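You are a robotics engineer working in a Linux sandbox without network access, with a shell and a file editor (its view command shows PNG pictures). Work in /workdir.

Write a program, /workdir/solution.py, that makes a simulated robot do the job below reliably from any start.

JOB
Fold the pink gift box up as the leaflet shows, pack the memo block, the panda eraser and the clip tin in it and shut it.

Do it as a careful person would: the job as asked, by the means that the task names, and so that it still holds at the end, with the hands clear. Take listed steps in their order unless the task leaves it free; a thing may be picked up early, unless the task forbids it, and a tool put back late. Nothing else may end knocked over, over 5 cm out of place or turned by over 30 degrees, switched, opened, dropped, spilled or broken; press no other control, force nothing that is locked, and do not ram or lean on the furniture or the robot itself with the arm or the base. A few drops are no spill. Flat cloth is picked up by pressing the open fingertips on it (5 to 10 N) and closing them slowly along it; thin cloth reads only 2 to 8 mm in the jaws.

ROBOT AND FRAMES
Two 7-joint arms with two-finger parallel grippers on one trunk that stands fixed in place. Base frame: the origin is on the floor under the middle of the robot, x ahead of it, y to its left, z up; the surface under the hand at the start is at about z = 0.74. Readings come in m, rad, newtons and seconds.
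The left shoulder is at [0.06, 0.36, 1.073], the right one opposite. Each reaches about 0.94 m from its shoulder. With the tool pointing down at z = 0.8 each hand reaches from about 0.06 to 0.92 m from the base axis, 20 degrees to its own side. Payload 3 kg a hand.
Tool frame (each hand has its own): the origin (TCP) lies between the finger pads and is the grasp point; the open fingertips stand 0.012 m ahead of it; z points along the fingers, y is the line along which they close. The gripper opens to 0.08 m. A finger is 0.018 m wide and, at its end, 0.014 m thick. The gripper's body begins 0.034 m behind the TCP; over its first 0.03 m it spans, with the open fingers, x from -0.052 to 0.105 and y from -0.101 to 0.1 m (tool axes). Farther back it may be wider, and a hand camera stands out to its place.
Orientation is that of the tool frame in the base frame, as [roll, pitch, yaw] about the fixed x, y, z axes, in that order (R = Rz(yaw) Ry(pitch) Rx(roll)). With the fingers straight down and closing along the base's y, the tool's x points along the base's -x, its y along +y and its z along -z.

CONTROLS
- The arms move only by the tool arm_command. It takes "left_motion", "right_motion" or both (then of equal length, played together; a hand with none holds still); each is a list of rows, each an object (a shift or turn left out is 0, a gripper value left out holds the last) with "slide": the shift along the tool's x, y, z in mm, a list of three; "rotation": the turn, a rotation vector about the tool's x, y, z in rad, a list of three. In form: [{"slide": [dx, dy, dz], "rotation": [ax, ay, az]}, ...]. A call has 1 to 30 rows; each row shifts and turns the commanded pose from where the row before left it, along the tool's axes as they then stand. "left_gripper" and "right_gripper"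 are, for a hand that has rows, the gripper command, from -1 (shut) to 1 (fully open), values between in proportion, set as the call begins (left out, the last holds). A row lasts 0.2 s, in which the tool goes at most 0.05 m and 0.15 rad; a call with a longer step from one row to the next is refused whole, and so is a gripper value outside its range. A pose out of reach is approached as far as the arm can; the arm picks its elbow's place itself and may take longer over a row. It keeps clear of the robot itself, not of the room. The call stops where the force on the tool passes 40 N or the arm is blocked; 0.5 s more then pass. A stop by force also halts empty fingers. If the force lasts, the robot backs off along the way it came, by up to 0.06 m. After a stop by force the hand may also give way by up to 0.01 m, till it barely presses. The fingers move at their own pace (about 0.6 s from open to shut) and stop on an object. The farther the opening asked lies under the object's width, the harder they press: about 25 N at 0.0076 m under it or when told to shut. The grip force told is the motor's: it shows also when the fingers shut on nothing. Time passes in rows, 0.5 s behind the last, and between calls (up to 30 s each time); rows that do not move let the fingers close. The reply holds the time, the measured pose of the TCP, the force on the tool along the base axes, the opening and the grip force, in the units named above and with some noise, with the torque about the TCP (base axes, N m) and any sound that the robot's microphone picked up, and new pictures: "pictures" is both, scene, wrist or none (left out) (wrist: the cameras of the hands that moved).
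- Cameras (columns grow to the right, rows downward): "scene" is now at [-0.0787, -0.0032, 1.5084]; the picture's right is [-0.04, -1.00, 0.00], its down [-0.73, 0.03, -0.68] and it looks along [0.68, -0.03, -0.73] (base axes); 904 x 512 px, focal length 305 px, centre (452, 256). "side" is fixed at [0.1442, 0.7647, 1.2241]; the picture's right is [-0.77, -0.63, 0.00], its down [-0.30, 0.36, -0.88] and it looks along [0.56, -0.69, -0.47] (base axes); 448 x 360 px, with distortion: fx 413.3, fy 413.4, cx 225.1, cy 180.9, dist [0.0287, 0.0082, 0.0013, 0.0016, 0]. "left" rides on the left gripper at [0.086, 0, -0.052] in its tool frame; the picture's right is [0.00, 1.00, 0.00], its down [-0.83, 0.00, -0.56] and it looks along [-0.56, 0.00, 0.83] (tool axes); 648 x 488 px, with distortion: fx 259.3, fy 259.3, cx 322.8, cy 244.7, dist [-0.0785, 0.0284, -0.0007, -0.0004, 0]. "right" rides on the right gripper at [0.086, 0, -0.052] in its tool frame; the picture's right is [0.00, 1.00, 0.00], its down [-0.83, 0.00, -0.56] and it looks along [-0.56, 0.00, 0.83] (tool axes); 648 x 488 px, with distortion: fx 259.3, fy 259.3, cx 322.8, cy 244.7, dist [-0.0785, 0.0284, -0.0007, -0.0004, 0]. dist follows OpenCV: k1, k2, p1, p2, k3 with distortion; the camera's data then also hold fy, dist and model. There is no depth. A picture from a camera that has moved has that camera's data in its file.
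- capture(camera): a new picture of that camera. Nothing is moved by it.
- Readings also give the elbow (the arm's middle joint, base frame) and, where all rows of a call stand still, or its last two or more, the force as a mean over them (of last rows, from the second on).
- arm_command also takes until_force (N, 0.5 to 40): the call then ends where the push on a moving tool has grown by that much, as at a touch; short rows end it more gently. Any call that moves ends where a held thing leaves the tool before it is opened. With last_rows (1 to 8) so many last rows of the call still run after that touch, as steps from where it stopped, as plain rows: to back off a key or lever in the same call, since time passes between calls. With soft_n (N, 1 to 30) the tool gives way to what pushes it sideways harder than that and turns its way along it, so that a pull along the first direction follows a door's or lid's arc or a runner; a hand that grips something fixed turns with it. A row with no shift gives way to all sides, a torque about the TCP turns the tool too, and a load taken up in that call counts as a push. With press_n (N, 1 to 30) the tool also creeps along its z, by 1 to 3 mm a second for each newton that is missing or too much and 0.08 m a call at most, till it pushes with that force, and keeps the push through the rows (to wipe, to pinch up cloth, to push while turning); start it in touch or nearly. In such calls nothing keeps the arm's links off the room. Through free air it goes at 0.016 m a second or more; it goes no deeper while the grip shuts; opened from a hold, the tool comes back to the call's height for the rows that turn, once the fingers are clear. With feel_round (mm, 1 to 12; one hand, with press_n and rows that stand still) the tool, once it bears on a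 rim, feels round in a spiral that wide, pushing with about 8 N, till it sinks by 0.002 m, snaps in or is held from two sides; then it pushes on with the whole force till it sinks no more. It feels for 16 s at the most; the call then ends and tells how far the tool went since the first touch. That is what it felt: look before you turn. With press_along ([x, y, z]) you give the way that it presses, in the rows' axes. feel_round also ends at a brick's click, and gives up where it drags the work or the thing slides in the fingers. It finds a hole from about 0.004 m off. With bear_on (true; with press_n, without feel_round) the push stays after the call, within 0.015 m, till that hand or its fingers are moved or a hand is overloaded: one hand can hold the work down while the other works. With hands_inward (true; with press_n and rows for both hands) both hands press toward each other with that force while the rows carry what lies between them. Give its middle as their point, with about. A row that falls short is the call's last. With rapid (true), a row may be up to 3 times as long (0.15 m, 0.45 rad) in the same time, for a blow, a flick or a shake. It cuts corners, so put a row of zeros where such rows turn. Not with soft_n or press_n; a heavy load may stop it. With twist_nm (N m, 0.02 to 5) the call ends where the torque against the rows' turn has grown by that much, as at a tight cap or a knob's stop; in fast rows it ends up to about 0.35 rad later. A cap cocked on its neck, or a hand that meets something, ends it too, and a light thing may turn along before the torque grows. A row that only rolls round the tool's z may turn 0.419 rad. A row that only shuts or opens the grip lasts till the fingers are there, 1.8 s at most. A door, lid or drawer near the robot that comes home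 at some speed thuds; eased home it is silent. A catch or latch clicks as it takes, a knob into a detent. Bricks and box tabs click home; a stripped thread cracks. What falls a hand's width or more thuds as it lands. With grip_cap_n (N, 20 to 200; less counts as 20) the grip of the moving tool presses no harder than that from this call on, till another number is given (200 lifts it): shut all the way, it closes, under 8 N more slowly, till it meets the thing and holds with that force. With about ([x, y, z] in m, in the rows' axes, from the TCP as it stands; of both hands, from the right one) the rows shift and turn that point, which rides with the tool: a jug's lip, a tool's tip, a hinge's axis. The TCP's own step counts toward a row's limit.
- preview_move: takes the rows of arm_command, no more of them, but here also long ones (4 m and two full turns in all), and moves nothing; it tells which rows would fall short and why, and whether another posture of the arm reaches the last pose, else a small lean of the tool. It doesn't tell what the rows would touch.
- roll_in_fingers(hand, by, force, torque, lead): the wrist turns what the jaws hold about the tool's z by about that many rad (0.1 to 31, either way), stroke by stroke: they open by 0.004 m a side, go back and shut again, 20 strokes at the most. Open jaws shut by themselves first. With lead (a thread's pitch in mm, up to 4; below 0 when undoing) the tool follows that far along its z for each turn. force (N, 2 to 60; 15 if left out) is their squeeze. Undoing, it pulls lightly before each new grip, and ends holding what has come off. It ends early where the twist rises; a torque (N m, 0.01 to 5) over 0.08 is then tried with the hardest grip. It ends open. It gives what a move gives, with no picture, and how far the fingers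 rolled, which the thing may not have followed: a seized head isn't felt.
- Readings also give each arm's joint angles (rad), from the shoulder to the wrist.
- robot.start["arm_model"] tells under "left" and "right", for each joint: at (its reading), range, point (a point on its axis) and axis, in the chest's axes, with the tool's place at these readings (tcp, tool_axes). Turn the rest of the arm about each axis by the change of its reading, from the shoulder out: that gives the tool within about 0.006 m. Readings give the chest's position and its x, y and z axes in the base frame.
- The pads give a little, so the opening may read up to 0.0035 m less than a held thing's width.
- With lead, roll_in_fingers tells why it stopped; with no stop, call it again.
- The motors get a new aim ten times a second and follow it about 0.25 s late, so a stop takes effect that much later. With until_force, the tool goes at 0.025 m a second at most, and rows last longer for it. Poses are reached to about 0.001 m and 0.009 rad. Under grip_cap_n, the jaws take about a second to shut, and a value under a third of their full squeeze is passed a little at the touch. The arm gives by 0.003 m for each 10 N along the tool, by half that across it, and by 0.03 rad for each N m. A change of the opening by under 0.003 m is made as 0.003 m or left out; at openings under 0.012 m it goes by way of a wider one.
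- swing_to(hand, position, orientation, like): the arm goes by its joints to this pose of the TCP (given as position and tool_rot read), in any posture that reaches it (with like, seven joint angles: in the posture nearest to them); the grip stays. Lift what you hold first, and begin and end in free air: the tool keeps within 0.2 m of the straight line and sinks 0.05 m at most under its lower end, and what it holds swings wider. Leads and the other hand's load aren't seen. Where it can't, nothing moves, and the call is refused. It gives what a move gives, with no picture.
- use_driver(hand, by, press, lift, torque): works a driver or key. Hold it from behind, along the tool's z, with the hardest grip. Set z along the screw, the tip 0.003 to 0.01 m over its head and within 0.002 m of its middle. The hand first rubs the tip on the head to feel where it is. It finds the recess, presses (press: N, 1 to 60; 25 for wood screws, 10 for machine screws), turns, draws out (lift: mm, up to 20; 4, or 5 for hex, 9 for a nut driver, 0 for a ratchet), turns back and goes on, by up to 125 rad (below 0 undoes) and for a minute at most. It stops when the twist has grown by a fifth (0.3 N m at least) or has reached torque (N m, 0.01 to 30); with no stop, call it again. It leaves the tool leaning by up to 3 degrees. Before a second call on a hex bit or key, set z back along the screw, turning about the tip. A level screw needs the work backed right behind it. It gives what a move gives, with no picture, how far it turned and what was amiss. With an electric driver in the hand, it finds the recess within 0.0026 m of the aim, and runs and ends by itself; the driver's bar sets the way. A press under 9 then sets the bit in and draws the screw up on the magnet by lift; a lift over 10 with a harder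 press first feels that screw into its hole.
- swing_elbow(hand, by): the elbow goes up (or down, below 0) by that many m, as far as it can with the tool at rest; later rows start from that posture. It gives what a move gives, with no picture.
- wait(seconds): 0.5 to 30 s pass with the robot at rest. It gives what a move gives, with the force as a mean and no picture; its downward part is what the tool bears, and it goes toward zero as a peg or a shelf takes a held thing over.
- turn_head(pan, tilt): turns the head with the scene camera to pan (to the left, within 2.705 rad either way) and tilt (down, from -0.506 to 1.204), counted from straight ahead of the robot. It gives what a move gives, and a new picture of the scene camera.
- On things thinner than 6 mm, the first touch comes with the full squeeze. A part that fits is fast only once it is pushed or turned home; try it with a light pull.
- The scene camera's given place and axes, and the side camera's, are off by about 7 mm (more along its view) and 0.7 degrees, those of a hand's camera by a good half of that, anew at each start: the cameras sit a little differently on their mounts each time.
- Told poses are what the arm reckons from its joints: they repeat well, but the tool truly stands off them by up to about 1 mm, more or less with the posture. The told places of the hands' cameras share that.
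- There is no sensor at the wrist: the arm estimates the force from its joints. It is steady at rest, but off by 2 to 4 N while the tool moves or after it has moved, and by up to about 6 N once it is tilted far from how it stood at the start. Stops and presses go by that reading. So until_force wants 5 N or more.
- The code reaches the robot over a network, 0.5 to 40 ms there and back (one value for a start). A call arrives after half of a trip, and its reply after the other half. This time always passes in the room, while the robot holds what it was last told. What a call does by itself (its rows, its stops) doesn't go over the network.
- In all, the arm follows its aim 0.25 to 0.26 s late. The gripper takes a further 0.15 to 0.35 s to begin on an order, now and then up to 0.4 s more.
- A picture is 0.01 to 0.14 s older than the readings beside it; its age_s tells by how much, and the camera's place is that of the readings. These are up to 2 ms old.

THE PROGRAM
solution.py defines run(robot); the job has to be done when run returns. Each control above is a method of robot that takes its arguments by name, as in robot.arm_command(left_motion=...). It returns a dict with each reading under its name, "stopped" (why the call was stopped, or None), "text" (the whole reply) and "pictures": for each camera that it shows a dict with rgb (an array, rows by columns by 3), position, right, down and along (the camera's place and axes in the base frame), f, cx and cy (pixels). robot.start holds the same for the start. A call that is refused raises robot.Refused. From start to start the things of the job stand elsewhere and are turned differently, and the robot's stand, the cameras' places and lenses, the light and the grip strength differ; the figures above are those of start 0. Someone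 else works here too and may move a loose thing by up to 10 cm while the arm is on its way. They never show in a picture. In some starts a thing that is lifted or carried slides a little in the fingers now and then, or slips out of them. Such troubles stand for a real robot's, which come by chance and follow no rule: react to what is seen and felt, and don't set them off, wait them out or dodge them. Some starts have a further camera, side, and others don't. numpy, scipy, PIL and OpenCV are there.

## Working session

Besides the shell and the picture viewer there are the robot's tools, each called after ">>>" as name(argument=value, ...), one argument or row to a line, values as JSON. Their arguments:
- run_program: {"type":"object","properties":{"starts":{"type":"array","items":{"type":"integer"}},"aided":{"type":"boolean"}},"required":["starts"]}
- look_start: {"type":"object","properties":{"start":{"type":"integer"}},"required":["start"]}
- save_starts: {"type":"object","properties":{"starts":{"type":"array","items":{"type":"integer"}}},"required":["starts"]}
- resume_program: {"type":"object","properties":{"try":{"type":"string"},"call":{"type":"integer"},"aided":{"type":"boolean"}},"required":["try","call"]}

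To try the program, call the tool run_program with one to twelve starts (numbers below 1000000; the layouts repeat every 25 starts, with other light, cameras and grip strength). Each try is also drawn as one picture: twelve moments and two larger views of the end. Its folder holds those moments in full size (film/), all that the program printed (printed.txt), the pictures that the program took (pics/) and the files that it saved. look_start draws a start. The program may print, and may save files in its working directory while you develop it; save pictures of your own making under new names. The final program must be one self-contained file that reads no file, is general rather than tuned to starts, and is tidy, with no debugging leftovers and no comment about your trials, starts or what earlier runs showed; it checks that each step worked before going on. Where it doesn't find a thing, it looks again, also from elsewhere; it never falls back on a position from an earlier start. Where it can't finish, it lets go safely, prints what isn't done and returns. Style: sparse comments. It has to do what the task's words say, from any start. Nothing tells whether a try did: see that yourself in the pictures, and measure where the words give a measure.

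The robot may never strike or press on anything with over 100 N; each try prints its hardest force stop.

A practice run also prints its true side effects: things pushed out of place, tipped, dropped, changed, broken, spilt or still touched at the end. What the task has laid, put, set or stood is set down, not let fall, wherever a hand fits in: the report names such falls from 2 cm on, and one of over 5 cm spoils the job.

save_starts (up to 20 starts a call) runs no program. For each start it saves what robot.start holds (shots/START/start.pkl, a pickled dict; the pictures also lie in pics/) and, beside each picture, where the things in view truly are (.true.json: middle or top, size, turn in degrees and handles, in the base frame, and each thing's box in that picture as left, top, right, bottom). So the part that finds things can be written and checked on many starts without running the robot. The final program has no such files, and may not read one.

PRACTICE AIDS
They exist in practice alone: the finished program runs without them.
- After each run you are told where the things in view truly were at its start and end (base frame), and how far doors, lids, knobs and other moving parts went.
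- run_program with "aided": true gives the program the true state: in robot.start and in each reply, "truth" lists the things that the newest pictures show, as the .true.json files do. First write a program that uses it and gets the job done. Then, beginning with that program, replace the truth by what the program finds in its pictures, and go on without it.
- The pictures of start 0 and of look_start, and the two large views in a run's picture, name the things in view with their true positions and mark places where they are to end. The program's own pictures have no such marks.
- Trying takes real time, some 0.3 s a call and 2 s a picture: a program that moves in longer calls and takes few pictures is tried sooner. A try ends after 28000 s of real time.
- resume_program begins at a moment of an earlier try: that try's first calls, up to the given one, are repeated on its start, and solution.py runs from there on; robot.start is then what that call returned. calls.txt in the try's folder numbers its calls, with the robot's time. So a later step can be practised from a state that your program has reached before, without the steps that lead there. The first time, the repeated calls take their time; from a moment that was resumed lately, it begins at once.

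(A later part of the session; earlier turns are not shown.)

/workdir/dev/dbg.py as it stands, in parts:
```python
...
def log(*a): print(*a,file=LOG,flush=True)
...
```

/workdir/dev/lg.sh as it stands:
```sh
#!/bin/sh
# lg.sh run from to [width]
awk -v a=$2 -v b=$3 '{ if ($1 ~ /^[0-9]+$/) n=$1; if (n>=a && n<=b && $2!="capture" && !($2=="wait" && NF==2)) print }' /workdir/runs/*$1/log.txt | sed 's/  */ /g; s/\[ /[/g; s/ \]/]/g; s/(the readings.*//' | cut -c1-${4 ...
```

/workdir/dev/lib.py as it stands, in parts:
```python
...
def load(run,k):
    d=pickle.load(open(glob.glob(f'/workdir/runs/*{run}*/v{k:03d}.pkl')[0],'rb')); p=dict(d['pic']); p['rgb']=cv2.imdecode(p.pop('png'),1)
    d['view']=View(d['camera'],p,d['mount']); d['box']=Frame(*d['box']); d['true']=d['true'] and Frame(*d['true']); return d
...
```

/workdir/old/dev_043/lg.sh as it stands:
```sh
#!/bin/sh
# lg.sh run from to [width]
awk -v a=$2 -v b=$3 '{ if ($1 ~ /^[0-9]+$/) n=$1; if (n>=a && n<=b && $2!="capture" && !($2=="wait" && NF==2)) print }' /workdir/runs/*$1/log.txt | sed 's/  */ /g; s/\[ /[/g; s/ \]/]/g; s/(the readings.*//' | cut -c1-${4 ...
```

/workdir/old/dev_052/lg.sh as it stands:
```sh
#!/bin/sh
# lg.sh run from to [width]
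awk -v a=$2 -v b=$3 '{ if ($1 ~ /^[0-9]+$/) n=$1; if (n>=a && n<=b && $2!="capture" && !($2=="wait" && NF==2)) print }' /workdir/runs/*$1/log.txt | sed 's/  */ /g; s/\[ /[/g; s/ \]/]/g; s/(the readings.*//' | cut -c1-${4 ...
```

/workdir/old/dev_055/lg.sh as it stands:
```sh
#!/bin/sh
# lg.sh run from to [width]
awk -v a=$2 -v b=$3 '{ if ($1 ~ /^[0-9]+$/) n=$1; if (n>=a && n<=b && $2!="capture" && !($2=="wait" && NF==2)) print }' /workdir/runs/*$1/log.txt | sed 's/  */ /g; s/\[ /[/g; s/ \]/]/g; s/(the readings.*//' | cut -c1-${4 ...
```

>>> run_program(
  starts=[51,53,54,55,56,58],
  aided=true,
)

```text
start 51: the program ran to its end; ended at 874 s after 469 calls; force stops 0; side effects: none; picture: runs/057_start51/film.png
truly, at the start (base frame, m): pink gift box middle [0.642, 0.247, 0.741], turned -5.0 degrees; memo block middle [0.658, -0.07, 0.753], turned -75.0 degrees; pink gift box inside top [0.642, 0.249, 0.743], turned -5.0 degrees; panda eraser middle [0.736, -0.053, 0.752], turned -84.0 degrees; clip tin middle [0.572, -0.089, 0.753], turned -78.0 degrees; pink gift box left back ear middle [0.535, 0.362, 0.741], turned to 0.0 degrees (shut 90.0, open 0.0); pink gift box back wall middle [0.651, 0.353, 0.741], turned to -0.0 degrees (shut 90.0, open 0.0); pink gift box left side middle [0.526, 0.257, 0.741], turned to 0.0 degrees (shut 90.0, open 0.0); pink gift box left lid wing middle [0.554, 0.466, 0.741], turned to 0.0 degrees (shut 90.0, open 0.0); blue present tray middle [0.65, -0.072, 0.746], turned -168.0 degrees; pink gift box lid middle [0.659, 0.454, 0.741], turned to 0.0 degrees (shut 90.0, open 0.0); pink gift box left front ear middle [0.517, 0.15, 0.741], turned to -0.0 degrees (shut 90.0, open 0.0); pink gift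 box right back ear middle [0.766, 0.343, 0.741], turned to 0.0 degrees (shut 90.0, open 0.0); pink gift box front wall middle [0.633, 0.141, 0.741], turned to -0.0 degrees (shut 90.0, open 0.0); pink gift box right side middle [0.758, 0.237, 0.741], turned to 0.0 degrees (shut 90.0, open 0.0); pink gift box wall top middle [0.631, 0.113, 0.741], turned to -0.0 degrees (shut 90.0, open 0.0)
truly, at the end (base frame, m): pink gift box middle [0.608, 0.14, 0.741], turned 0.0 degrees; memo block middle [0.643, 0.157, 0.752], turned -89.0 degrees; pink gift box inside top [0.608, 0.142, 0.743], turned 0.0 degrees; panda eraser middle [0.607, 0.107, 0.751], turned 3.0 degrees; clip tin middle [0.572, 0.158, 0.752], turned -103.0 degrees; pink gift box wall top middle [0.608, 0.062, 0.791], turned to 81.7 degrees (shut 90.0, open 0.0); blue present tray middle [0.65, -0.071, 0.746], turned -167.0 degrees; pink gift box front wall middle [0.608, 0.059, 0.766], turned to 89.5 degrees (shut 90.0, open 0.0); pink gift box inner wall middle [0.608, 0.066, 0.767], turned to 97.4 degrees (shut 90.0, open 0.0); pink gift box lid flap middle [0.608, 0.07, 0.764], turned to 84.8 degrees (shut 90.0, open 0.0); pink gift box left front ear middle [0.546, 0.062, 0.766], turned to 89.6 degrees (shut 90.0, open 0.0); pink gift box right front ear middle [0.67, 0.062, 0.766], turned to 89.6 degrees (shut 90.0, open 0.0); pink gift box lid middle [0.608, 0.147, 0.787], turned to 94.9 degrees (shut 90.0, open 0.0); pink gift box left lid wing middle [0.521, 0.145, 0.768], turned to 88.8 degrees (shut 90.0, open 0.0); pink gift box left side middle [0.516, 0.14, 0.766], turned to 89.7 degrees (shut 90.0, open 0.0); pink gift box left back ear middle [0.544, 0.219, 0.766], turned to 89.7 degrees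 (shut 90.0, open 0.0)
truly, parts that move: pink gift box left back ear turns from 90 (shut) to 0 (open) degrees: 0 at the start, -24.2 to 156.8 on the way, 89.7 at the end; pink gift box back wall turns from 90 (shut) to 0 (open) degrees: -0 at the start, -7.1 to 90.5 on the way, 87.6 at the end; pink gift box left side turns from 90 (shut) to 0 (open) degrees: 0 at the start, 0 to 146.6 on the way, 89.7 at the end; pink gift box left lid wing turns from 90 (shut) to 0 (open) degrees: 0 at the start, -1.7 to 152.6 on the way, 88.8 at the end; pink gift box lid turns from 90 (shut) to 0 (open) degrees: 0 at the start, -0.1 to 94.9 on the way, 94.9 at the end; pink gift box left front ear turns from 90 (shut) to 0 (open) degrees: -0 at the start, -23.8 to 157.8 on the way, 89.6 at the end; pink gift box right back ear turns from 90 (shut) to 0 (open) degrees: 0 at the start, -29.8 to 157 on the way, 89.7 at the end; pink gift box front wall turns from 90 (shut) to 0 (open) degrees: -0 at the start, -0.2 to 90.6 on the way, 89.5 at the end
all done t=874

start 53: the program ran to its end; ended at 870 s after 457 calls; force stops 0; side effects: none; picture: runs/057_start53/film.png
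truly, at the start (base frame, m): pink gift box middle [0.645, 0.308, 0.741], turned 28.0 degrees; memo block middle [0.727, -0.122, 0.753], turned 79.0 degrees; pink gift box inside top [0.644, 0.309, 0.743], turned 28.0 degrees; panda eraser middle [0.649, -0.103, 0.752], turned 70.0 degrees; clip tin middle [0.813, -0.142, 0.753], turned 76.0 degrees; blue present tray middle [0.735, -0.124, 0.746], turned -14.0 degrees; pink gift box left back ear middle [0.493, 0.346, 0.741], turned to 0.0 degrees (shut 90.0, open 0.0); pink gift box back wall middle [0.594, 0.401, 0.741], turned to -0.0 degrees (shut 90.0, open 0.0); pink gift box left side middle [0.543, 0.252, 0.741], turned to 0.0 degrees (shut 90.0, open 0.0); pink gift box left lid wing middle [0.452, 0.442, 0.741], turned to 0.0 degrees (shut 90.0, open 0.0); pink gift box lid middle [0.546, 0.49, 0.741], turned to -0.0 degrees (shut 90.0, open 0.0); pink gift box right back ear middle [0.697, 0.456, 0.741], turned to 0.0 degrees (shut 90.0, open 0.0); pink gift box right side middle [0.747, 0.363, 0.741], turned to 0.0 degrees (shut 90.0, open 0.0); pink gift box left front ear middle [0.594, 0.158, 0.741], turned to -0.0 degrees (shut 90.0, open 0.0); pink gift box front wall middle [0.696, 0.214, 0.741], turned to -0.0 degrees (shut 90.0, open 0.0); pink gift box right lid wing middle [0.638, 0.543, 0.741], turned to 0.0 degrees (shut 90.0, open 0.0)
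truly, at the end (base frame, m): pink gift box middle [0.557, 0.088, 0.741], turned 0.0 degrees; memo block middle [0.591, 0.105, 0.752], turned 89.0 degrees; pink gift box inside top [0.557, 0.09, 0.743], turned 0.0 degrees; panda eraser middle [0.557, 0.053, 0.751], turned 179.0 degrees; clip tin middle [0.518, 0.104, 0.752], turned 61.0 degrees; pink gift box wall top middle [0.557, 0.01, 0.791], turned to 81.2 degrees (shut 90.0, open 0.0); pink gift box front wall middle [0.557, 0.007, 0.766], turned to 89.5 degrees (shut 90.0, open 0.0); pink gift box inner wall middle [0.557, 0.014, 0.767], turned to 97.9 degrees (shut 90.0, open 0.0); pink gift box lid flap middle [0.557, 0.018, 0.766], turned to 85.6 degrees (shut 90.0, open 0.0); pink gift box left front ear middle [0.494, 0.01, 0.766], turned to 89.6 degrees (shut 90.0, open 0.0); pink gift box right front ear middle [0.619, 0.01, 0.766], turned to 89.6 degrees (shut 90.0, open 0.0); pink gift box lid middle [0.557, 0.095, 0.788], turned to 94.2 degrees (shut 90.0, open 0.0); pink gift box left lid wing middle [0.47, 0.093, 0.769], turned to 88.8 degrees (shut 90.0, open 0.0); pink gift box left side middle [0.465, 0.088, 0.766], turned to 89.5 degrees (shut 90.0, open 0.0); pink gift box left back ear middle [0.493, 0.167, 0.766], turned to 89.8 degrees (shut 90.0, open 0.0); blue present tray middle [0.735, -0.124, 0.746], turned -13.0 degrees
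truly, parts that move: pink gift box left back ear turns from 90 (shut) to 0 (open) degrees: 0 at the start, -24.3 to 157.3 on the way, 89.8 at the end; pink gift box back wall turns from 90 (shut) to 0 (open) degrees: -0 at the start, -5.6 to 90.5 on the way, 87.6 at the end; pink gift box left side turns from 90 (shut) to 0 (open) degrees: 0 at the start, 0 to 146.6 on the way, 89.5 at the end; pink gift box left lid wing turns from 90 (shut) to 0 (open) degrees: 0 at the start, 0 to 152.8 on the way, 88.8 at the end; pink gift box lid turns from 90 (shut) to 0 (open) degrees: -0 at the start, -0.4 to 94.2 on the way, 94.2 at the end; pink gift box right back ear turns from 90 (shut) to 0 (open) degrees: 0 at the start, -27.9 to 156.4 on the way, 89.8 at the end; pink gift box right side turns from 90 (shut) to 0 (open) degrees: 0 at the start, 0 to 148.3 on the way, 89.5 at the end; pink gift box left front ear turns from 90 (shut) to 0 (open) degrees: -0 at the start, -23.9 to 157.1 on the way, 89.6 at the end
all done t=870

start 54: the program ran to its end; ended at 964 s after 528 calls; force stops 1, the hardest at 40 N; side effects: none; picture: runs/057_start54/film.png
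truly, at the start (base frame, m): pink gift box middle [0.549, 0.138, 0.741], turned -31.0 degrees; memo block middle [0.637, -0.169, 0.753], turned 57.0 degrees; pink gift box inside top [0.55, 0.14, 0.743], turned -31.0 degrees; panda eraser middle [0.572, -0.122, 0.752], turned 48.0 degrees; clip tin middle [0.708, -0.22, 0.753], turned 54.0 degrees; blue present tray middle [0.643, -0.173, 0.746], turned -36.0 degrees; pink gift box back wall middle [0.604, 0.229, 0.741], turned to -0.0 degrees (shut 90.0, open 0.0); pink gift box right back ear middle [0.703, 0.169, 0.741], turned to 0.0 degrees (shut 90.0, open 0.0); pink gift box lid middle [0.656, 0.316, 0.741], turned to 0.0 degrees (shut 90.0, open 0.0); pink gift box right lid wing middle [0.749, 0.264, 0.741], turned to 0.0 degrees (shut 90.0, open 0.0); pink gift box right front ear middle [0.593, -0.014, 0.741], turned to -0.0 degrees (shut 90.0, open 0.0); pink gift box right side middle [0.649, 0.078, 0.741], turned to 0.0 degrees (shut 90.0, open 0.0); gift box leaflet middle [0.901, 0.192, 0.873], turned -91.0 degrees; pink gift box inner wall middle [0.466, 0.0, 0.741], turned to 0.0 degrees (shut 90.0, open 0.0); pink gift box left back ear middle [0.505, 0.289, 0.741], turned to 0.0 degrees (shut 90.0, open 0.0); pink gift box wall top middle [0.48, 0.023, 0.741], turned to -0.0 degrees (shut 90.0, open 0.0)
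truly, at the end (base frame, m): pink gift box middle [0.567, 0.072, 0.741], turned 0.0 degrees; memo block middle [0.602, 0.089, 0.752], turned 90.0 degrees; pink gift box inside top [0.567, 0.074, 0.743], turned 0.0 degrees; panda eraser middle [0.567, 0.039, 0.751], turned -180.0 degrees; clip tin middle [0.529, 0.089, 0.752], turned 43.0 degrees; pink gift box wall top middle [0.567, -0.006, 0.791], turned to 80.2 degrees (shut 90.0, open 0.0); pink gift box front wall middle [0.567, -0.009, 0.766], turned to 89.5 degrees (shut 90.0, open 0.0); pink gift box inner wall middle [0.567, -0.002, 0.768], turned to 98.9 degrees (shut 90.0, open 0.0); pink gift box lid flap middle [0.567, 0.002, 0.765], turned to 85.4 degrees (shut 90.0, open 0.0); pink gift box left front ear middle [0.505, -0.006, 0.766], turned to 89.6 degrees (shut 90.0, open 0.0); pink gift box right front ear middle [0.63, -0.006, 0.766], turned to 89.6 degrees (shut 90.0, open 0.0); blue present tray middle [0.643, -0.173, 0.746], turned -36.0 degrees; pink gift box lid middle [0.567, 0.079, 0.788], turned to 94.3 degrees (shut 90.0, open 0.0); pink gift box left lid wing middle [0.48, 0.077, 0.769], turned to 88.2 degrees (shut 90.0, open 0.0); pink gift box left side middle [0.476, 0.073, 0.766], turned to 89.5 degrees (shut 90.0, open 0.0); pink gift box left back ear middle [0.503, 0.151, 0.766], turned to 89.7 degrees (shut 90.0, open 0.0)
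truly, parts that move: pink gift box back wall turns from 90 (shut) to 0 (open) degrees: -0 at the start, -9.6 to 90.5 on the way, 87.6 at the end; pink gift box right back ear turns from 90 (shut) to 0 (open) degrees: 0 at the start, -25.7 to 156.9 on the way, 89.7 at the end; pink gift box lid turns from 90 (shut) to 0 (open) degrees: 0 at the start, -0.2 to 94.3 on the way, 94.3 at the end; pink gift box right lid wing turns from 90 (shut) to 0 (open) degrees: 0 at the start, 0 to 149.9 on the way, 87.8 at the end; pink gift box right front ear turns from 90 (shut) to 0 (open) degrees: -0 at the start, -25.3 to 164.8 on the way, 89.6 at the end; pink gift box right side turns from 90 (shut) to 0 (open) degrees: 0 at the start, 0 to 147.2 on the way, 89.5 at the end; pink gift box inner wall turns from 90 (shut) to 0 (open) degrees: 0 at the start, 0 to 109.3 on the way, 98.9 at the end; pink gift box left back ear turns from 90 (shut) to 0 (open) degrees: 0 at the start, -23.1 to 156.8 on the way, 89.7 at the end
HARD at call 213
RETREAT Stuck('stopped in row 8 (left hand): the force on the tool passed its limit at 40 N (the r call 213
all done t=964

start 55: the program ran to its end; ended at 867 s after 443 calls; force stops 0; side effects: none; picture: runs/057_start55/film.png
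truly, at the start (base frame, m): pink gift box middle [0.594, 0.06, 0.741], turned 28.0 degrees; memo block middle [0.654, -0.31, 0.753], turned 52.0 degrees; pink gift box inside top [0.593, 0.061, 0.743], turned 28.0 degrees; panda eraser middle [0.594, -0.257, 0.752], turned 43.0 degrees; clip tin middle [0.721, -0.367, 0.753], turned 49.0 degrees; pink gift box left side middle [0.491, 0.005, 0.741], turned to 0.0 degrees (shut 90.0, open 0.0); pink gift box back wall middle [0.544, 0.154, 0.741], turned to -0.0 degrees (shut 90.0, open 0.0); pink gift box front wall middle [0.644, -0.034, 0.741], turned to -0.0 degrees (shut 90.0, open 0.0); pink gift box left back ear middle [0.442, 0.099, 0.741], turned to 0.0 degrees (shut 90.0, open 0.0); pink gift box left front ear middle [0.542, -0.089, 0.741], turned to -0.0 degrees (shut 90.0, open 0.0); pink gift box wall top middle [0.657, -0.059, 0.741], turned to -0.0 degrees (shut 90.0, open 0.0); pink gift box right side middle [0.697, 0.114, 0.741], turned to -0.0 degrees (shut 90.0, open 0.0); pink gift box inner wall middle [0.67, -0.083, 0.741], turned to -0.0 degrees (shut 90.0, open 0.0); pink gift box right back ear middle [0.647, 0.207, 0.741], turned to 0.0 degrees (shut 90.0, open 0.0); pink gift box right front ear middle [0.747, 0.019, 0.741], turned to -0.0 degrees (shut 90.0, open 0.0); blue present tray middle [0.66, -0.315, 0.746], turned -41.0 degrees
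truly, at the end (base frame, m): pink gift box middle [0.556, 0.069, 0.741], turned -1.0 degrees; memo block middle [0.59, 0.087, 0.752], turned 89.0 degrees; pink gift box inside top [0.556, 0.071, 0.743], turned -1.0 degrees; panda eraser middle [0.553, 0.033, 0.751], turned 177.0 degrees; clip tin middle [0.517, 0.086, 0.752], turned 46.0 degrees; pink gift box wall top middle [0.555, -0.009, 0.791], turned to 80.1 degrees (shut 90.0, open 0.0); pink gift box front wall middle [0.555, -0.012, 0.766], turned to 89.5 degrees (shut 90.0, open 0.0); pink gift box inner wall middle [0.555, -0.005, 0.768], turned to 98.9 degrees (shut 90.0, open 0.0); pink gift box lid flap middle [0.555, -0.001, 0.765], turned to 85.5 degrees (shut 90.0, open 0.0); pink gift box right front ear middle [0.617, -0.01, 0.766], turned to 89.6 degrees (shut 90.0, open 0.0); pink gift box left front ear middle [0.493, -0.008, 0.766], turned to 89.6 degrees (shut 90.0, open 0.0); pink gift box lid middle [0.556, 0.076, 0.788], turned to 94.3 degrees (shut 90.0, open 0.0); pink gift box left lid wing middle [0.468, 0.075, 0.769], turned to 87.8 degrees (shut 90.0, open 0.0); pink gift box left side middle [0.464, 0.07, 0.766], turned to 89.5 degrees (shut 90.0, open 0.0); pink gift box left back ear middle [0.492, 0.148, 0.766], turned to 89.8 degrees (shut 90.0, open 0.0); pink gift box back wall middle [0.557, 0.152, 0.766], turned to 87.6 degrees (shut 90.0, open 0.0)
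truly, parts that move: pink gift box left side turns from 90 (shut) to 0 (open) degrees: 0 at the start, 0 to 146.5 on the way, 89.5 at the end; pink gift box back wall turns from 90 (shut) to 0 (open) degrees: -0 at the start, -6.8 to 90.5 on the way, 87.6 at the end; pink gift box front wall turns from 90 (shut) to 0 (open) degrees: -0 at the start, -0.7 to 90.8 on the way, 89.5 at the end; pink gift box left back ear turns from 90 (shut) to 0 (open) degrees: 0 at the start, -24 to 155.2 on the way, 89.8 at the end; pink gift box left front ear turns from 90 (shut) to 0 (open) degrees: -0 at the start, -23.7 to 158 on the way, 89.6 at the end; pink gift box wall top turns from 90 (shut) to 0 (open) degrees: -0 at the start, -0.5 to 98.2 on the way, 80.1 at the end; pink gift box right side turns from 90 (shut) to 0 (open) degrees: -0 at the start, -0 to 148.3 on the way, 89.5 at the end; pink gift box inner wall turns from 90 (shut) to 0 (open) degrees: -0 at the start, -0 to 109 on the way, 98.9 at the end
all done t=867

start 56: the program ran to its end; ended at 910 s after 474 calls; force stops 1, the hardest at 40 N; side effects: none; picture: runs/057_start56/film.png
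truly, at the start (base frame, m): pink gift box middle [0.614, 0.086, 0.741], turned -1.0 degrees; memo block middle [0.656, -0.287, 0.753], turned 160.0 degrees; pink gift box inside top [0.614, 0.088, 0.743], turned -1.0 degrees; panda eraser middle [0.624, -0.36, 0.752], turned 151.0 degrees; clip tin middle [0.691, -0.206, 0.753], turned 157.0 degrees; pink gift box back wall middle [0.615, 0.193, 0.741], turned to -0.0 degrees (shut 90.0, open 0.0); blue present tray middle [0.659, -0.279, 0.746], turned 67.0 degrees; pink gift box left back ear middle [0.499, 0.194, 0.741], turned to 0.0 degrees (shut 90.0, open 0.0); pink gift box left side middle [0.498, 0.088, 0.741], turned to 0.0 degrees (shut 90.0, open 0.0); pink gift box right back ear middle [0.731, 0.191, 0.741], turned to 0.0 degrees (shut 90.0, open 0.0); pink gift box lid middle [0.616, 0.294, 0.741], turned to 0.0 degrees (shut 90.0, open 0.0); pink gift box right side middle [0.73, 0.085, 0.741], turned to 0.0 degrees (shut 90.0, open 0.0); pink gift box left lid wing middle [0.511, 0.298, 0.741], turned to 0.0 degrees (shut 90.0, open 0.0); pink gift box right lid wing middle [0.722, 0.295, 0.741], turned to 0.0 degrees (shut 90.0, open 0.0); pink gift box front wall middle [0.613, -0.02, 0.741], turned to -0.0 degrees (shut 90.0, open 0.0); pink gift box wall top middle [0.612, -0.048, 0.741], turned to -0.0 degrees (shut 90.0, open 0.0)
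truly, at the end (base frame, m): pink gift box middle [0.562, 0.069, 0.741], turned 1.0 degrees; memo block middle [0.597, 0.085, 0.752], turned 90.0 degrees; pink gift box inside top [0.562, 0.071, 0.743], turned 1.0 degrees; panda eraser middle [0.562, 0.035, 0.751], turned 179.0 degrees; clip tin middle [0.525, 0.086, 0.752], turned 147.0 degrees; pink gift box wall top middle [0.563, -0.009, 0.791], turned to 81.0 degrees (shut 90.0, open 0.0); pink gift box front wall middle [0.563, -0.013, 0.766], turned to 89.5 degrees (shut 90.0, open 0.0); pink gift box inner wall middle [0.563, -0.006, 0.767], turned to 98.1 degrees (shut 90.0, open 0.0); pink gift box lid flap middle [0.563, -0.001, 0.765], turned to 85.4 degrees (shut 90.0, open 0.0); pink gift box left front ear middle [0.501, -0.01, 0.766], turned to 89.6 degrees (shut 90.0, open 0.0); pink gift box right front ear middle [0.626, -0.009, 0.766], turned to 89.6 degrees (shut 90.0, open 0.0); pink gift box lid middle [0.562, 0.076, 0.788], turned to 94.3 degrees (shut 90.0, open 0.0); pink gift box left lid wing middle [0.475, 0.073, 0.769], turned to 89.8 degrees (shut 90.0, open 0.0); pink gift box left side middle [0.471, 0.068, 0.766], turned to 89.6 degrees (shut 90.0, open 0.0); pink gift box left back ear middle [0.498, 0.147, 0.766], turned to 89.8 degrees (shut 90.0, open 0.0); pink gift box back wall middle [0.562, 0.152, 0.766], turned to 87.6 degrees (shut 90.0, open 0.0)
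truly, parts that move: pink gift box back wall turns from 90 (shut) to 0 (open) degrees: -0 at the start, -8.6 to 90.5 on the way, 87.6 at the end; pink gift box left back ear turns from 90 (shut) to 0 (open) degrees: 0 at the start, -26.7 to 157.1 on the way, 89.8 at the end; pink gift box left side turns from 90 (shut) to 0 (open) degrees: 0 at the start, 0 to 147.5 on the way, 89.6 at the end; pink gift box right back ear turns from 90 (shut) to 0 (open) degrees: 0 at the start, -27.5 to 156.9 on the way, 89.7 at the end; pink gift box lid turns from 90 (shut) to 0 (open) degrees: 0 at the start, -0.5 to 94.3 on the way, 94.3 at the end; pink gift box right side turns from 90 (shut) to 0 (open) degrees: 0 at the start, 0 to 147.8 on the way, 89.6 at the end; pink gift box left lid wing turns from 90 (shut) to 0 (open) degrees: 0 at the start, 0 to 155 on the way, 89.8 at the end; pink gift box right lid wing turns from 90 (shut) to 0 (open) degrees: 0 at the start, 0 to 150.5 on the way, 87.9 at the end
HARD at call 212
RETREAT Stuck('stopped in row 2 (left hand): the force on the tool passed its limit at 40 N (the r call 213
all done t=910

start 58: the program ran to its end; ended at 873 s after 455 calls; force stops 0; side effects: none; picture: runs/057_start58/film.png
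truly, at the start (base frame, m): pink gift box middle [0.676, 0.068, 0.741], turned 8.0 degrees; memo block middle [0.599, -0.284, 0.753], turned 32.0 degrees; pink gift box inside top [0.676, 0.069, 0.743], turned 8.0 degrees; panda eraser middle [0.56, -0.214, 0.752], turned 23.0 degrees; clip tin middle [0.642, -0.361, 0.753], turned 29.0 degrees; pink gift box left side middle [0.561, 0.051, 0.741], turned to 0.0 degrees (shut 90.0, open 0.0); pink gift box left back ear middle [0.546, 0.155, 0.741], turned to 0.0 degrees (shut 90.0, open 0.0); blue present tray middle [0.603, -0.291, 0.746], turned -61.0 degrees; pink gift box left front ear middle [0.577, -0.055, 0.741], turned to -0.0 degrees (shut 90.0, open 0.0); pink gift box left lid wing middle [0.541, 0.26, 0.741], turned to 0.0 degrees (shut 90.0, open 0.0); pink gift box back wall middle [0.661, 0.173, 0.741], turned to -0.0 degrees (shut 90.0, open 0.0); pink gift box front wall middle [0.692, -0.037, 0.741], turned to -0.0 degrees (shut 90.0, open 0.0); pink gift box wall top middle [0.696, -0.065, 0.741], turned to -0.0 degrees (shut 90.0, open 0.0); pink gift box lid middle [0.646, 0.273, 0.741], turned to 0.0 degrees (shut 90.0, open 0.0); pink gift box inner wall middle [0.7, -0.092, 0.741], turned to 0.0 degrees (shut 90.0, open 0.0); pink gift box right side middle [0.791, 0.085, 0.741], turned to 0.0 degrees (shut 90.0, open 0.0)
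truly, at the end (base frame, m): pink gift box middle [0.561, 0.071, 0.741], turned -1.0 degrees; memo block middle [0.599, 0.086, 0.752], turned -91.0 degrees; pink gift box inside top [0.561, 0.072, 0.743], turned -1.0 degrees; panda eraser middle [0.56, 0.034, 0.751], turned 1.0 degrees; clip tin middle [0.524, 0.088, 0.752], turned 28.0 degrees; pink gift box wall top middle [0.56, -0.008, 0.791], turned to 80.6 degrees (shut 90.0, open 0.0); pink gift box front wall middle [0.56, -0.011, 0.766], turned to 89.5 degrees (shut 90.0, open 0.0); pink gift box inner wall middle [0.56, -0.004, 0.767], turned to 98.4 degrees (shut 90.0, open 0.0); pink gift box lid flap middle [0.56, 0.0, 0.764], turned to 84.9 degrees (shut 90.0, open 0.0); pink gift box right front ear middle [0.622, -0.008, 0.766], turned to 89.6 degrees (shut 90.0, open 0.0); pink gift box left front ear middle [0.497, -0.007, 0.766], turned to 89.6 degrees (shut 90.0, open 0.0); pink gift box lid middle [0.561, 0.078, 0.787], turned to 94.8 degrees (shut 90.0, open 0.0); pink gift box left lid wing middle [0.474, 0.076, 0.768], turned to 89.5 degrees (shut 90.0, open 0.0); pink gift box left side middle [0.469, 0.072, 0.766], turned to 89.6 degrees (shut 90.0, open 0.0); pink gift box left back ear middle [0.497, 0.15, 0.766], turned to 89.8 degrees (shut 90.0, open 0.0); blue present tray middle [0.603, -0.291, 0.746], turned -61.0 degrees
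truly, parts that move: pink gift box left side turns from 90 (shut) to 0 (open) degrees: 0 at the start, 0 to 147.2 on the way, 89.6 at the end; pink gift box left back ear turns from 90 (shut) to 0 (open) degrees: 0 at the start, -26 to 157.2 on the way, 89.8 at the end; pink gift box left front ear turns from 90 (shut) to 0 (open) degrees: -0 at the start, -25.6 to 157 on the way, 89.6 at the end; pink gift box left lid wing turns from 90 (shut) to 0 (open) degrees: 0 at the start, 0 to 154.5 on the way, 89.5 at the end; pink gift box back wall turns from 90 (shut) to 0 (open) degrees: -0 at the start, -5.3 to 90.5 on the way, 87.6 at the end; pink gift box front wall turns from 90 (shut) to 0 (open) degrees: -0 at the start, -0.7 to 90.8 on the way, 89.5 at the end; pink gift box wall top turns from 90 (shut) to 0 (open) degrees: -0 at the start, -0.4 to 98.3 on the way, 80.6 at the end; pink gift box lid turns from 90 (shut) to 0 (open) degrees: 0 at the start, -0.5 to 94.8 on the way, 94.8 at the end
all done t=873
```

```bash
cd /workdir; python dev/clear.py 057_start{51,53,54,55,56,58}; dev/lg.sh 057_start54 205 218 150; echo; dev/lg.sh 057_start56 206 218 150; grep -c "would meet" runs/057*/log.txt
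```

```text
057_start51 fold_side 25 fore/wrist @52 | fold_ears 43 fore/fore @130 | raise_fro 21 hand/hand @171 | roll_fron 58 fore/hand @228 | fold_lid 16 fore/fore @273 | pack_all 53 fore/wrist @384 | shut 56 hand/hand @446
057_start53 fold_side 46 fore/fore @50 | fold_ears 54 fore/fore @142 | raise_fro 24 hand/hand @182 | fold_lid 33 fore/fore @270 | shut 52 hand/hand @435
057_start54 fold_side 21 fore/wrist @76 | fold_ears 56 fore/wrist @171 | fold_ears 43 fore/fore @203 | raise_fro 23 hand/hand @266 | roll_fron 55 fore/hand @308 | fold_lid 25 fore/wrist @347 | shut 51 hand/hand @506
057_start55 fold_ears 49 fore/fore @138 | raise_fro 22 hand/hand @179 | fold_lid 36 fore/fore @237 | shut 55 hand/hand @421
057_start56 fold_side 37 fore/wrist @53 | fold_ears 46 fore/fore @131 | raise_fro 24 hand/hand @171 | fold_lid 22 fore/fore @267 | shut 57 hand/hand @452
057_start58 fold_side 37 fore/wrist @52 | fold_ears 46 fore/fore @130 | raise_fro 23 hand/hand @170 | fold_lid 29 fore/fore @265 | shut 53 hand/hand @433
205 l [9.2 170.7 22.7] F [0 0 0] w80 |o1 [-1 0 2] -0 
206 l [9.5 170.6 15.6] e[-0.5 0.6 6.9] F [-1 -1 0] w80 |o1 [-1 0 2] -0 TOUCH
207 l [9.7 170.6 15.3] F [-10 0 24] w80 |o1 [-1 0 2] -0 
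208 r [-0.9 -120.3 200.9] F [1 -1 0] w80 |o26 [-1 0 2] -0 
FIT v25 right good 161 0.85 at [560.2 181.9] 0.1 doubt [0.4 0.1 0.1] err [-0.8 -0.7] 0.1 
211 r [139.5 -129.3 42.3] F [0 0 1] w34 |o24 [1 1 2] -0 
212 r [85.8 -75.4 44.3] F [0 -2 2] w35 |o26 [1 1 2] -0 rfe=119 rs=84 
HARD at call 213
213 r [84. -49. 42.] F [-1 0 2] w16/3N |o3 [-3 2 1] -1 rfe=165 rs=89 stopped in row 8 (left hand): the force on the tool passed its limit at 40 N 
RETREAT Stuck('stopped in row 8 (left hand): the force on the tool passed its limit at 40 N (the r call 213
214 l [12.5 172. 39.4] e[1.1 0.1 24.1] F [1 -1 0] w80 |o3 [-3 3 2] -1 rfe=159 rs=85 
215 l [11.6 171.7 150.2] F [0 1 0] w80 |o3 [-3 3 2] -1 
216 r [84.5 -49.4 150.] F [0 1 1] w20 |o1 [10 -2 73] -0 18 rfe=155 rs=78 
217 l [11.7 171.7 149.9] F [0 1 0] w80 |o1 [10 -2 73] 1 18 
218 r [84.5 -49.3 150.] F [-1 1 1] w20 |o1 [10 -2 72] 1 18 

206 r [0.8 -78.9 24.4] e[0.8 1.2 3.5] F [1 1 2] w14/22N |o15 [0 0 3] -0 1 fw=90 iw=107 l=4 wt=70 bw=-6 
208 r [0.8 -78.1 23.7] e[0.8 0.1 5.] F [-2 -3 4] w9/23N |o14 [0 0 2] -0 iw=109 l=0 wt=72 bw=-0 
210 r [0.2 -75. 22.5] e[0.2 1. 2.8] F [-1 0 0] w31 |o15 [0 0 2] -0 iw=105 wt=74 
211 wait iw=104 wt=75
HARD at call 212
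212 r [1.1 -74.3 20.3] e[1.1 -1.3 2.6] F [-1 1 0] w9/24N |o2 [0 4 2] -0 iw=101 wt=79 stopped in row 2 (left hand): the force on the tool passed its li
213 r [1.5 -75.3 20.1] F [0 1 0] w34 |o2 [0 3 2] -0 iw=100 
RETREAT Stuck('stopped in row 2 (left hand): the force on the tool passed its limit at 40 N (the r call 213
214 l [10.3 189.6 40.4] e[1. 1.7 25.3] F [0 0 0] w80 |o0 [0 3 2] -0 ls=89 
215 l [10.2 190.2 149.3] F [-1 1 0] w80 |o1 [0 3 2] -0 
216 r [1.8 -75.6 149.8] F [-1 1 -2] w34 |o1 [0 3 2] -0 
217 l [10.3 190. 149.4] F [-1 0 0] w80 |o2 [0 3 2] -0 
218 r [1.8 -75.6 149.7] F [-1 1 -2] w34 |o1 [0 3 2] -0 
runs/057_start51/log.txt:0
runs/057_start53/log.txt:0
runs/057_start54/log.txt:0
runs/057_start55/log.txt:0
runs/057_start56/log.txt:0
runs/057_start58/log.txt:0
```

```bash
cd /workdir; dev/lg.sh 057_start54 219 232 150; grep -E "STAGE" runs/057_start54/log.txt | tr '\n' ';'; echo; dev/lg.sh 057_start54 14 72 125 | grep -E "FIT|ea|DONE|CAL"; dev/lg.sh 057_start58 128 136 130
```

```text
219 r [0.5 -120.2 200.1] F [0 0 0] w80 |o2 [17 -3 1] -1 rfe=90 
FIT v26 right good 159 0.87 at [575.2 177.9] -1.0 doubt [0.4 0.1 0.1] err [-1.6 -0.7] 0.2 far front ear=91(89.7) near front ear=-9(-7.5)
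222 r [-0.5 -220.1 200.4] F [1 0 0] w80 |o0 [2 1 1] 0 
223 l [91.2 -0.4 71.6] F [0 -1 0] w37 |o1 [2 1 1] 0 
224 l [91.1 -0.6 37.1] F [0 -1 0] w37 |o1 [2 1 1] 0 
225 l [91.2 -0.5 37.1] F [0 0 3] w3/31N |o1 [0 0 1] 0 rs=90 
226 l [91.1 -0.9 36.7] F [0 -2 4] w3/31N |o1 [0 0 1] 0 
227 l [90.8 -0.3 36.4] F [1 0 1] w36 |o1 [0 0 1] 0 rs=86 
228 l [-0.6 70.5 201.1] F [0 -1 0] w80 |o1 [0 0 1] 0 
FIT v27 left good 177 0.80 at [559.9 180.] -0.2 doubt [0.3 0.2 0.1] err [0.2 -0.3] -0.1 
231 r [0.4 -120.7 200.2] F [0 0 1] w80 |o1 [0 0 1] 0 
232 l [9.7 169.9 74.] F [-1 1 0] w80 |o1 [0 0 1] 0 
STAGE prepare () call 0 t=0;STAGE fold_sides () call 61 t=92;STAGE fold_ears (1,) call 168 t=279;STAGE fold_ears (-1,) call 201 t=351;STAGE raise_front () call 246 t=435;STAGE roll_front () call 285 t=519;STAGE fold_lid () call 311 t=565;STAGE fold_back () call 388 t=712;STAGE pack_all () call 412 t=770;STAGE shut () call 485 t=883;
CAL [-1.42, 1.63, -4.91, -0.04, -0.44, 0.25] [6.65, -0.64, -4.47, -0.04, -0.14, 0.19] err [-0.1 -0.9] -0.1
FIT v9 left good 162 0.83 at [548.6 137.3] -31.3 doubt [0.2 0.2 0.1] err [-0.3 -1.] -0.2 
FIT v10 left good 155 0.80 at [581.4 215.5] -20.7 doubt [0.2 0.3 0.1] err [0.7 -1.] -0.0 
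FIT v11 left good 161 0.81 at [583.9 208.6] -17.7 doubt [0.1 0.2 0.1] err [0.2 -1.1] -0.1 
FIT v12 left good 169 0.84 at [586.3 199.7] -14.7 doubt [0.1 0.2 0.1] err [0.2 -1.3] -0.2 
FIT v13 left good 167 0.84 at [586.6 194.6] -12.8 doubt [0.1 0.2 0.1] err [0.2 -1.4] -0.1 
DONE prepare edge 408.0 goal [593. 180.] tray -50.107971278019306
FIT v14 left good 146 0.74 at [587. 195.2] -12.7 doubt [0.1 0.2 0.1] err [0.3 -1.1] 0.1 
FIT v16 left good 188 0.83 at [562.3 182.4] 0.2 doubt [0.2 0.2 0.1] err [1.6 0.4] -0.3 far back ear=88(89.6) near back ear=90(91.8
DONE fold_ears edge 458.0 goal [560. 180.] tray -139.08657048910078
STAGE fold_ears (-1,) call 128 t=242
129 r [8. -161.5 28.2] e[-0.9 -0.4 12.9] F [-1 -1 0] w80 |o1 [-1 0 2] -0 
130 r [-0.1 -120.7 200.3] F [-1 0 -1] w80 |o1 [-1 0 2] -0 
131 l [8.9 169.5 72.6] F [-1 1 1] w80 |o2 [-1 0 2] -0 
132 l [9.1 169.8 22.4] F [0 0 1] w80 |o2 [-1 0 2] -0 
133 l [9.6 169.9 15.4] e[-0.4 -0.1 6.7] F [0 -1 2] w80 |o2 [-1 0 2] -0 TOUCH
134 l [9.7 169.9 15.1] F [-6 0 25] w80 |o2 [-1 0 2] -0 
135 r [-0.5 -120.9 200.8] F [-1 0 -1] w80 |o25 [-1 0 2] -0 
```

```bash
cd /workdir; dev/lg.sh 057_start54 66 166 135 | grep -E "FIT|TOUCH|ls=|rs=|passed" | cut -c1-150; python - <<'EOF'
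import json,glob
for n in range(25):
    T={}
    for f in glob.glob(f'/workdir/shots/{n}/pics/*.true.json'): T.update({t['name']:t for t in json.load(open(f))['things']})
    t=T.get('gift box leaflet'); print(n,t and [round(1000*x) for x in t['centre']],end='; ')
print(t)
EOF
```

```text
66 r [10.4 -67.2 17.4] e[0.4 -1.2 8.7] F [0 0 2] w80 |o1 [0 1 2] -0 TOUCH
FIT v14 left good 146 0.74 at [587. 195.2] -12.7 doubt [0.1 0.2 0.1] err [0.3 -1.1] 0.1 
73 l [160.8 55.1 13.] e[-0.2 0.1 5.3] F [0 1 1] w0/24N |o24 [0 2 1] -0 TOUCH
76 l [153.4 55.2 13.2] e[7.4 0.2 -0.3] F [1 1 -1] w0/24N |o25 [0 2 1] -0 TOUCH
77 l [151.3 56.6 13.2] e[2.9 1.6 0.9] F [9 3 0] w0/24N |o24 [-2 3 1] 1 rs=1 
79 l [148.4 56.5 26.1] e[2.3 1.5 -1.] F [9 5 -4] w0/24N |o24 [-2 3 3] 1 1 fw=1 rs=14 lfe=1 bw=-1 
80 l [142.1 57.2 40.1] e[2. 2.2 0.2] F [7 4 -1] w0/24N |o24 [-3 2 3] 1 1 rs=32 rfe=1 
81 l [132.6 57.1 50.4] e[1.9 2.1 -0.1] F [5 4 -1] w0/24N |o23 [-3 2 2] 1 rs=50 bw=-0 
83 l [162. 54.4 38.] F [-1 0 0] w0/24N |o23 [-3 2 1] 1 rs=23 
86 l [-161.3 55.2 12.6] e[-0.3 0.2 4.9] F [0 -1 -1] w0/24N |o24 [-3 2 1] 1 TOUCH
89 l [-156.4 55.6 12.8] e[-10.4 0.6 -0.3] F [0 0 -1] w0/24N |o24 [-2 3 1] 1 TOUCH
92 l [-151.4 55.7 24.4] e[-3.4 0.7 -2.3] F [-8 4 -3] w0/24N |o23 [1 2 3] 1 1 ls=11 bw=-1 
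93 l [-145.6 56. 37.5] e[-3.6 1. -2.] F [-9 2 -2] w0/24N |o24 [2 2 4] -0 2 fw=2 ls=24 
94 l [-132.5 55.1 50.2] F [0 1 0] w0/24N |o24 [2 2 1] -0 fw=1 ls=10 bw=0 
102 r [11.4 -158.6 16.] e[1.4 1.4 7.3] F [0 2 1] w80 |o1 [2 2 2] -0 fw=-0 TOUCH
FIT v15 left good 162 0.83 at [590.5 196.4] -12.8 doubt [0.3 0.3 0.1] err [0.8 -1.] 0.1 far=18(23.3) near=12(10.3)
FIT v16 left good 164 0.84 at [590.8 196.6] -12.8 doubt [0.3 0.3 0.1] err [1. -0.7] 0.1 far=18(23.3) near=12(10.3)
115 r [9.6 -159.6 16.2] e[-0.4 0.4 7.5] F [1 0 2] w80 |o1 [-1 0 1] -0 TOUCH
FIT v17 left good 162 0.83 at [591.1 197.] -12.8 doubt [0.3 0.3 0.1] err [0.5 -0.8] -0.1 far=19(23.3) near=10(10.3)
FIT v18 left good 162 0.82 at [591.2 197.1] -12.8 doubt [0.3 0.3 0.1] err [0.7 -0.8] -0.1 far=18(23.3) near=11(10.3)
128 r [10.4 -65.4 17.6] e[0.4 0.6 8.9] F [0 1 3] w80 |o1 [0 1 1] -0 TOUCH
FIT v19 left good 140 0.71 at [591.5 197.] -12.8 doubt [0.4 0.3 0.1] err [0.7 -0.6] -0.0 
135 l [-161.1 54.3 12.5] e[-0.1 -0.7 4.8] F [1 0 0] w0/19N |o24 [-1 1 1] -0 TOUCH
138 l [-153.1 54.2 12.9] e[-7.1 -0.8 -0.1] F [0 0 0] w0/20N |o24 [0 1 1] -0 TOUCH
141 l [-146.8 56.5 25.4] e[-1.9 1.5 -1.2] F [-5 1 0] w0/20N |o23 [1 1 1] -0 ls=26 
142 l [-141. 56.2 37.7] e[-2.1 1.2 -1.7] F [-5 0 -3] w0/19N |o23 [1 1 3] -0 1 fw=1 ls=39 bw=-1 
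143 l [-131.1 55.6 48.3] e[-1.6 0.6 -1.7] F [-4 0 -3] w0/19N |o23 [1 1 4] -0 2 ls=55 
145 l [-162.1 55.9 38.6] F [0 1 -1] w0/20N |o24 [1 1 1] -0 ls=26 bw=0 
151 r [10.6 -159.8 16.3] e[0.6 0.2 7.6] F [0 0 2] w80 |o1 [1 1 2] -0 fw=0 TOUCH
FIT v20 left good 163 0.83 at [593.4 197.5] -13.2 doubt [0.2 0.4 0.1] err [-0.1 -0.7] -0.1 far=20(23.3) near=20(26.5)
157 l [-109.3 -6.4 54.] F [-4 1 -1] w0 |o24 [3 2 7] -1 2 iw=2 ls=83 wt=1 fw=-1 bw=-2 
158 l [-67.1 -5.5 37.6] e[-1.6 1.5 6.9] F [-15 2 17] w0/2N |o24 [7 2 1] -2 iw=0 ls=141 wt=-0 fw=-0 lfe=-5 lbe=-5 bw=0 
159 wait ls=146 lfe=-23 lbe=-23
160 l [-126.6 -6.4 54.1] F [1 0 -2] w0/2N |o24 [7 2 1] -2 ls=85 lfe=-8 lbe=-8 
162 l [110.2 -5. 56.1] e[1.4 2. 2.2] F [3 1 -2] w0 |o24 [4 2 6] -1 2 rs=90 wt=0 fw=1 bw=-1 
163 l [71.9 -4.9 41.9] e[6.5 2.1 11.2] F [10 -1 11] w0 |o23 [2 3 1] 0 rs=140 wt=-0 fw=-0 rfe=-5 rbe=-5 bw=0 
164 wait rs=147 rfe=-25 rbe=-26
165 l [127.7 -6.4 55.1] e[0.7 0.6 2.3] F [0 0 -1] w0 |o25 [2 3 1] 0 rs=86 rfe=-9 rbe=-9 
0 None; 1 None; 2 None; 3 None; 4 None; 5 None; 6 None; 7 None; 8 None; 9 None; 10 None; 11 None; 12 None; 13 None; 14 None; 15 None; 16 None; 17 None; 18 None; 19 None; 20 None; 21 None; 22 None; 23 None; 24 [940, 162, 873]; {'name': 'gift box leaflet', 'centre': [0.94, 0.162, 0.873], 'size': [0.42, 0.193, 0.265], 'yaw': -90.0, 'tilt': 0, 'foot_top_z': [0.74, 1.005], 'box': [139, 254, 409, 431]}
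```

```bash
cd /workdir; cat > dev/t21.py <<'EOF'
import pickle,glob,re
seen={}
for d in sorted(glob.glob('/workdir/runs/0[3-9]*')):
    lay=int(d.split('start')[1])%25
    if seen.get(lay,(0,))[0]: continue
    e=re.search(r'DONE prepare edge (\S+) goal (\[.*?\])',open(d+'/log.txt').read()) if glob.glob(d+'/log.txt') else None
    c=None
    for f in sorted(glob.glob(d+'/v*.pkl')):
        t=pickle.load(open(f,'rb'))['truth'].get('gift box leaflet')
        if t: c=[round(1000*x) for x in t['centre'][:2]]+[t['yaw']]; break
    if e: seen[lay]=(c,e[1],e[2])
for k in sorted(seen): print(k,*seen[k])
EOF
python dev/t21.py; dev/lg.sh 055_start4 68 80 150
```

```text
0 None 456.0 [551. 180.]
1 None 506.0 [601.  242.8]
2 None 456.0 [551.  192.9]
3 None 456.0 [551.  190.8]
4 [901, 192, -91.0] 406.0 [591. 180.]
5 None 454.0 [549. 180.]
6 None 458.0 [553. 180.]
7 None 358.0 [560. 180.]
8 [994, 115, -91.0] 458.0 [553. 180.]
10 None 504.0 [599. 180.]
12 None 508.0 [603.  253.9]
16 None 506.0 [568. 180.]
19 [921, 236, -94.0] 406.0 [581.  188.5]
20 None 406.0 [591.  236.9]
21 [1005, 295, -99.0] 508.0 [603.  241.8]
23 None 554.0 [649.  210.9]
FIT v14 left good 156 0.83 at [585.1 193.5] -12.4 doubt [0.1 0.2 0.1] err [-0.1 -1.1] -0.2 
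DONE prepare edge 406.0 goal [591. 180.] tray -50.107971278019306
STAGE fold_sides () call 69 t=106
70 l [0.3 69.9 199.9] F [-1 3 -1] w80 |o2 [0 1 2] 0 
71 r [9.2 -66.5 72.9] F [0 1 -1] w80 |o3 [0 1 2] 0 
72 r [9.3 -65.9 21.7] F [0 0 -1] w80 |o3 [0 1 2] 0 
73 r [9.7 -65.7 17.3] e[-0.3 0.3 8.6] F [1 2 0] w80 |o3 [1 2 1] 0 TOUCH
74 r [10.6 -64.6 16.9] F [-4 -5 24] w80 |o3 [0 3 1] 0 
75 l [-0.5 69.5 201.] F [0 2 3] w80 |o25 [1 3 1] 0 
FIT v15 left good 145 0.76 at [586. 194.7] -12.4 doubt [0.1 0.2 0.1] err [-0.3 -1.4] -0.2 
HARD at call 78
78 l [162. 55.4 49.9] e[1. 0.4 22.2] F [0 3 0] w9 |o2 [0 1 1] 0 stopped in row 10 (left hand): the force on the tool passed its limit at 40 N 
RETREAT Stuck('stopped in row 10 (left hand): the force on the tool passed its limit at 40 N (the call 78
79 l [161. 54.9 149.6] F [-1 1 -1] w0 |o2 [1 2 1] 0 
80 r [10.3 -65.4 41.2] e[0.4 0.6 24.3] F [-1 1 -1] w80 |o2 [1 2 2] 0 
```

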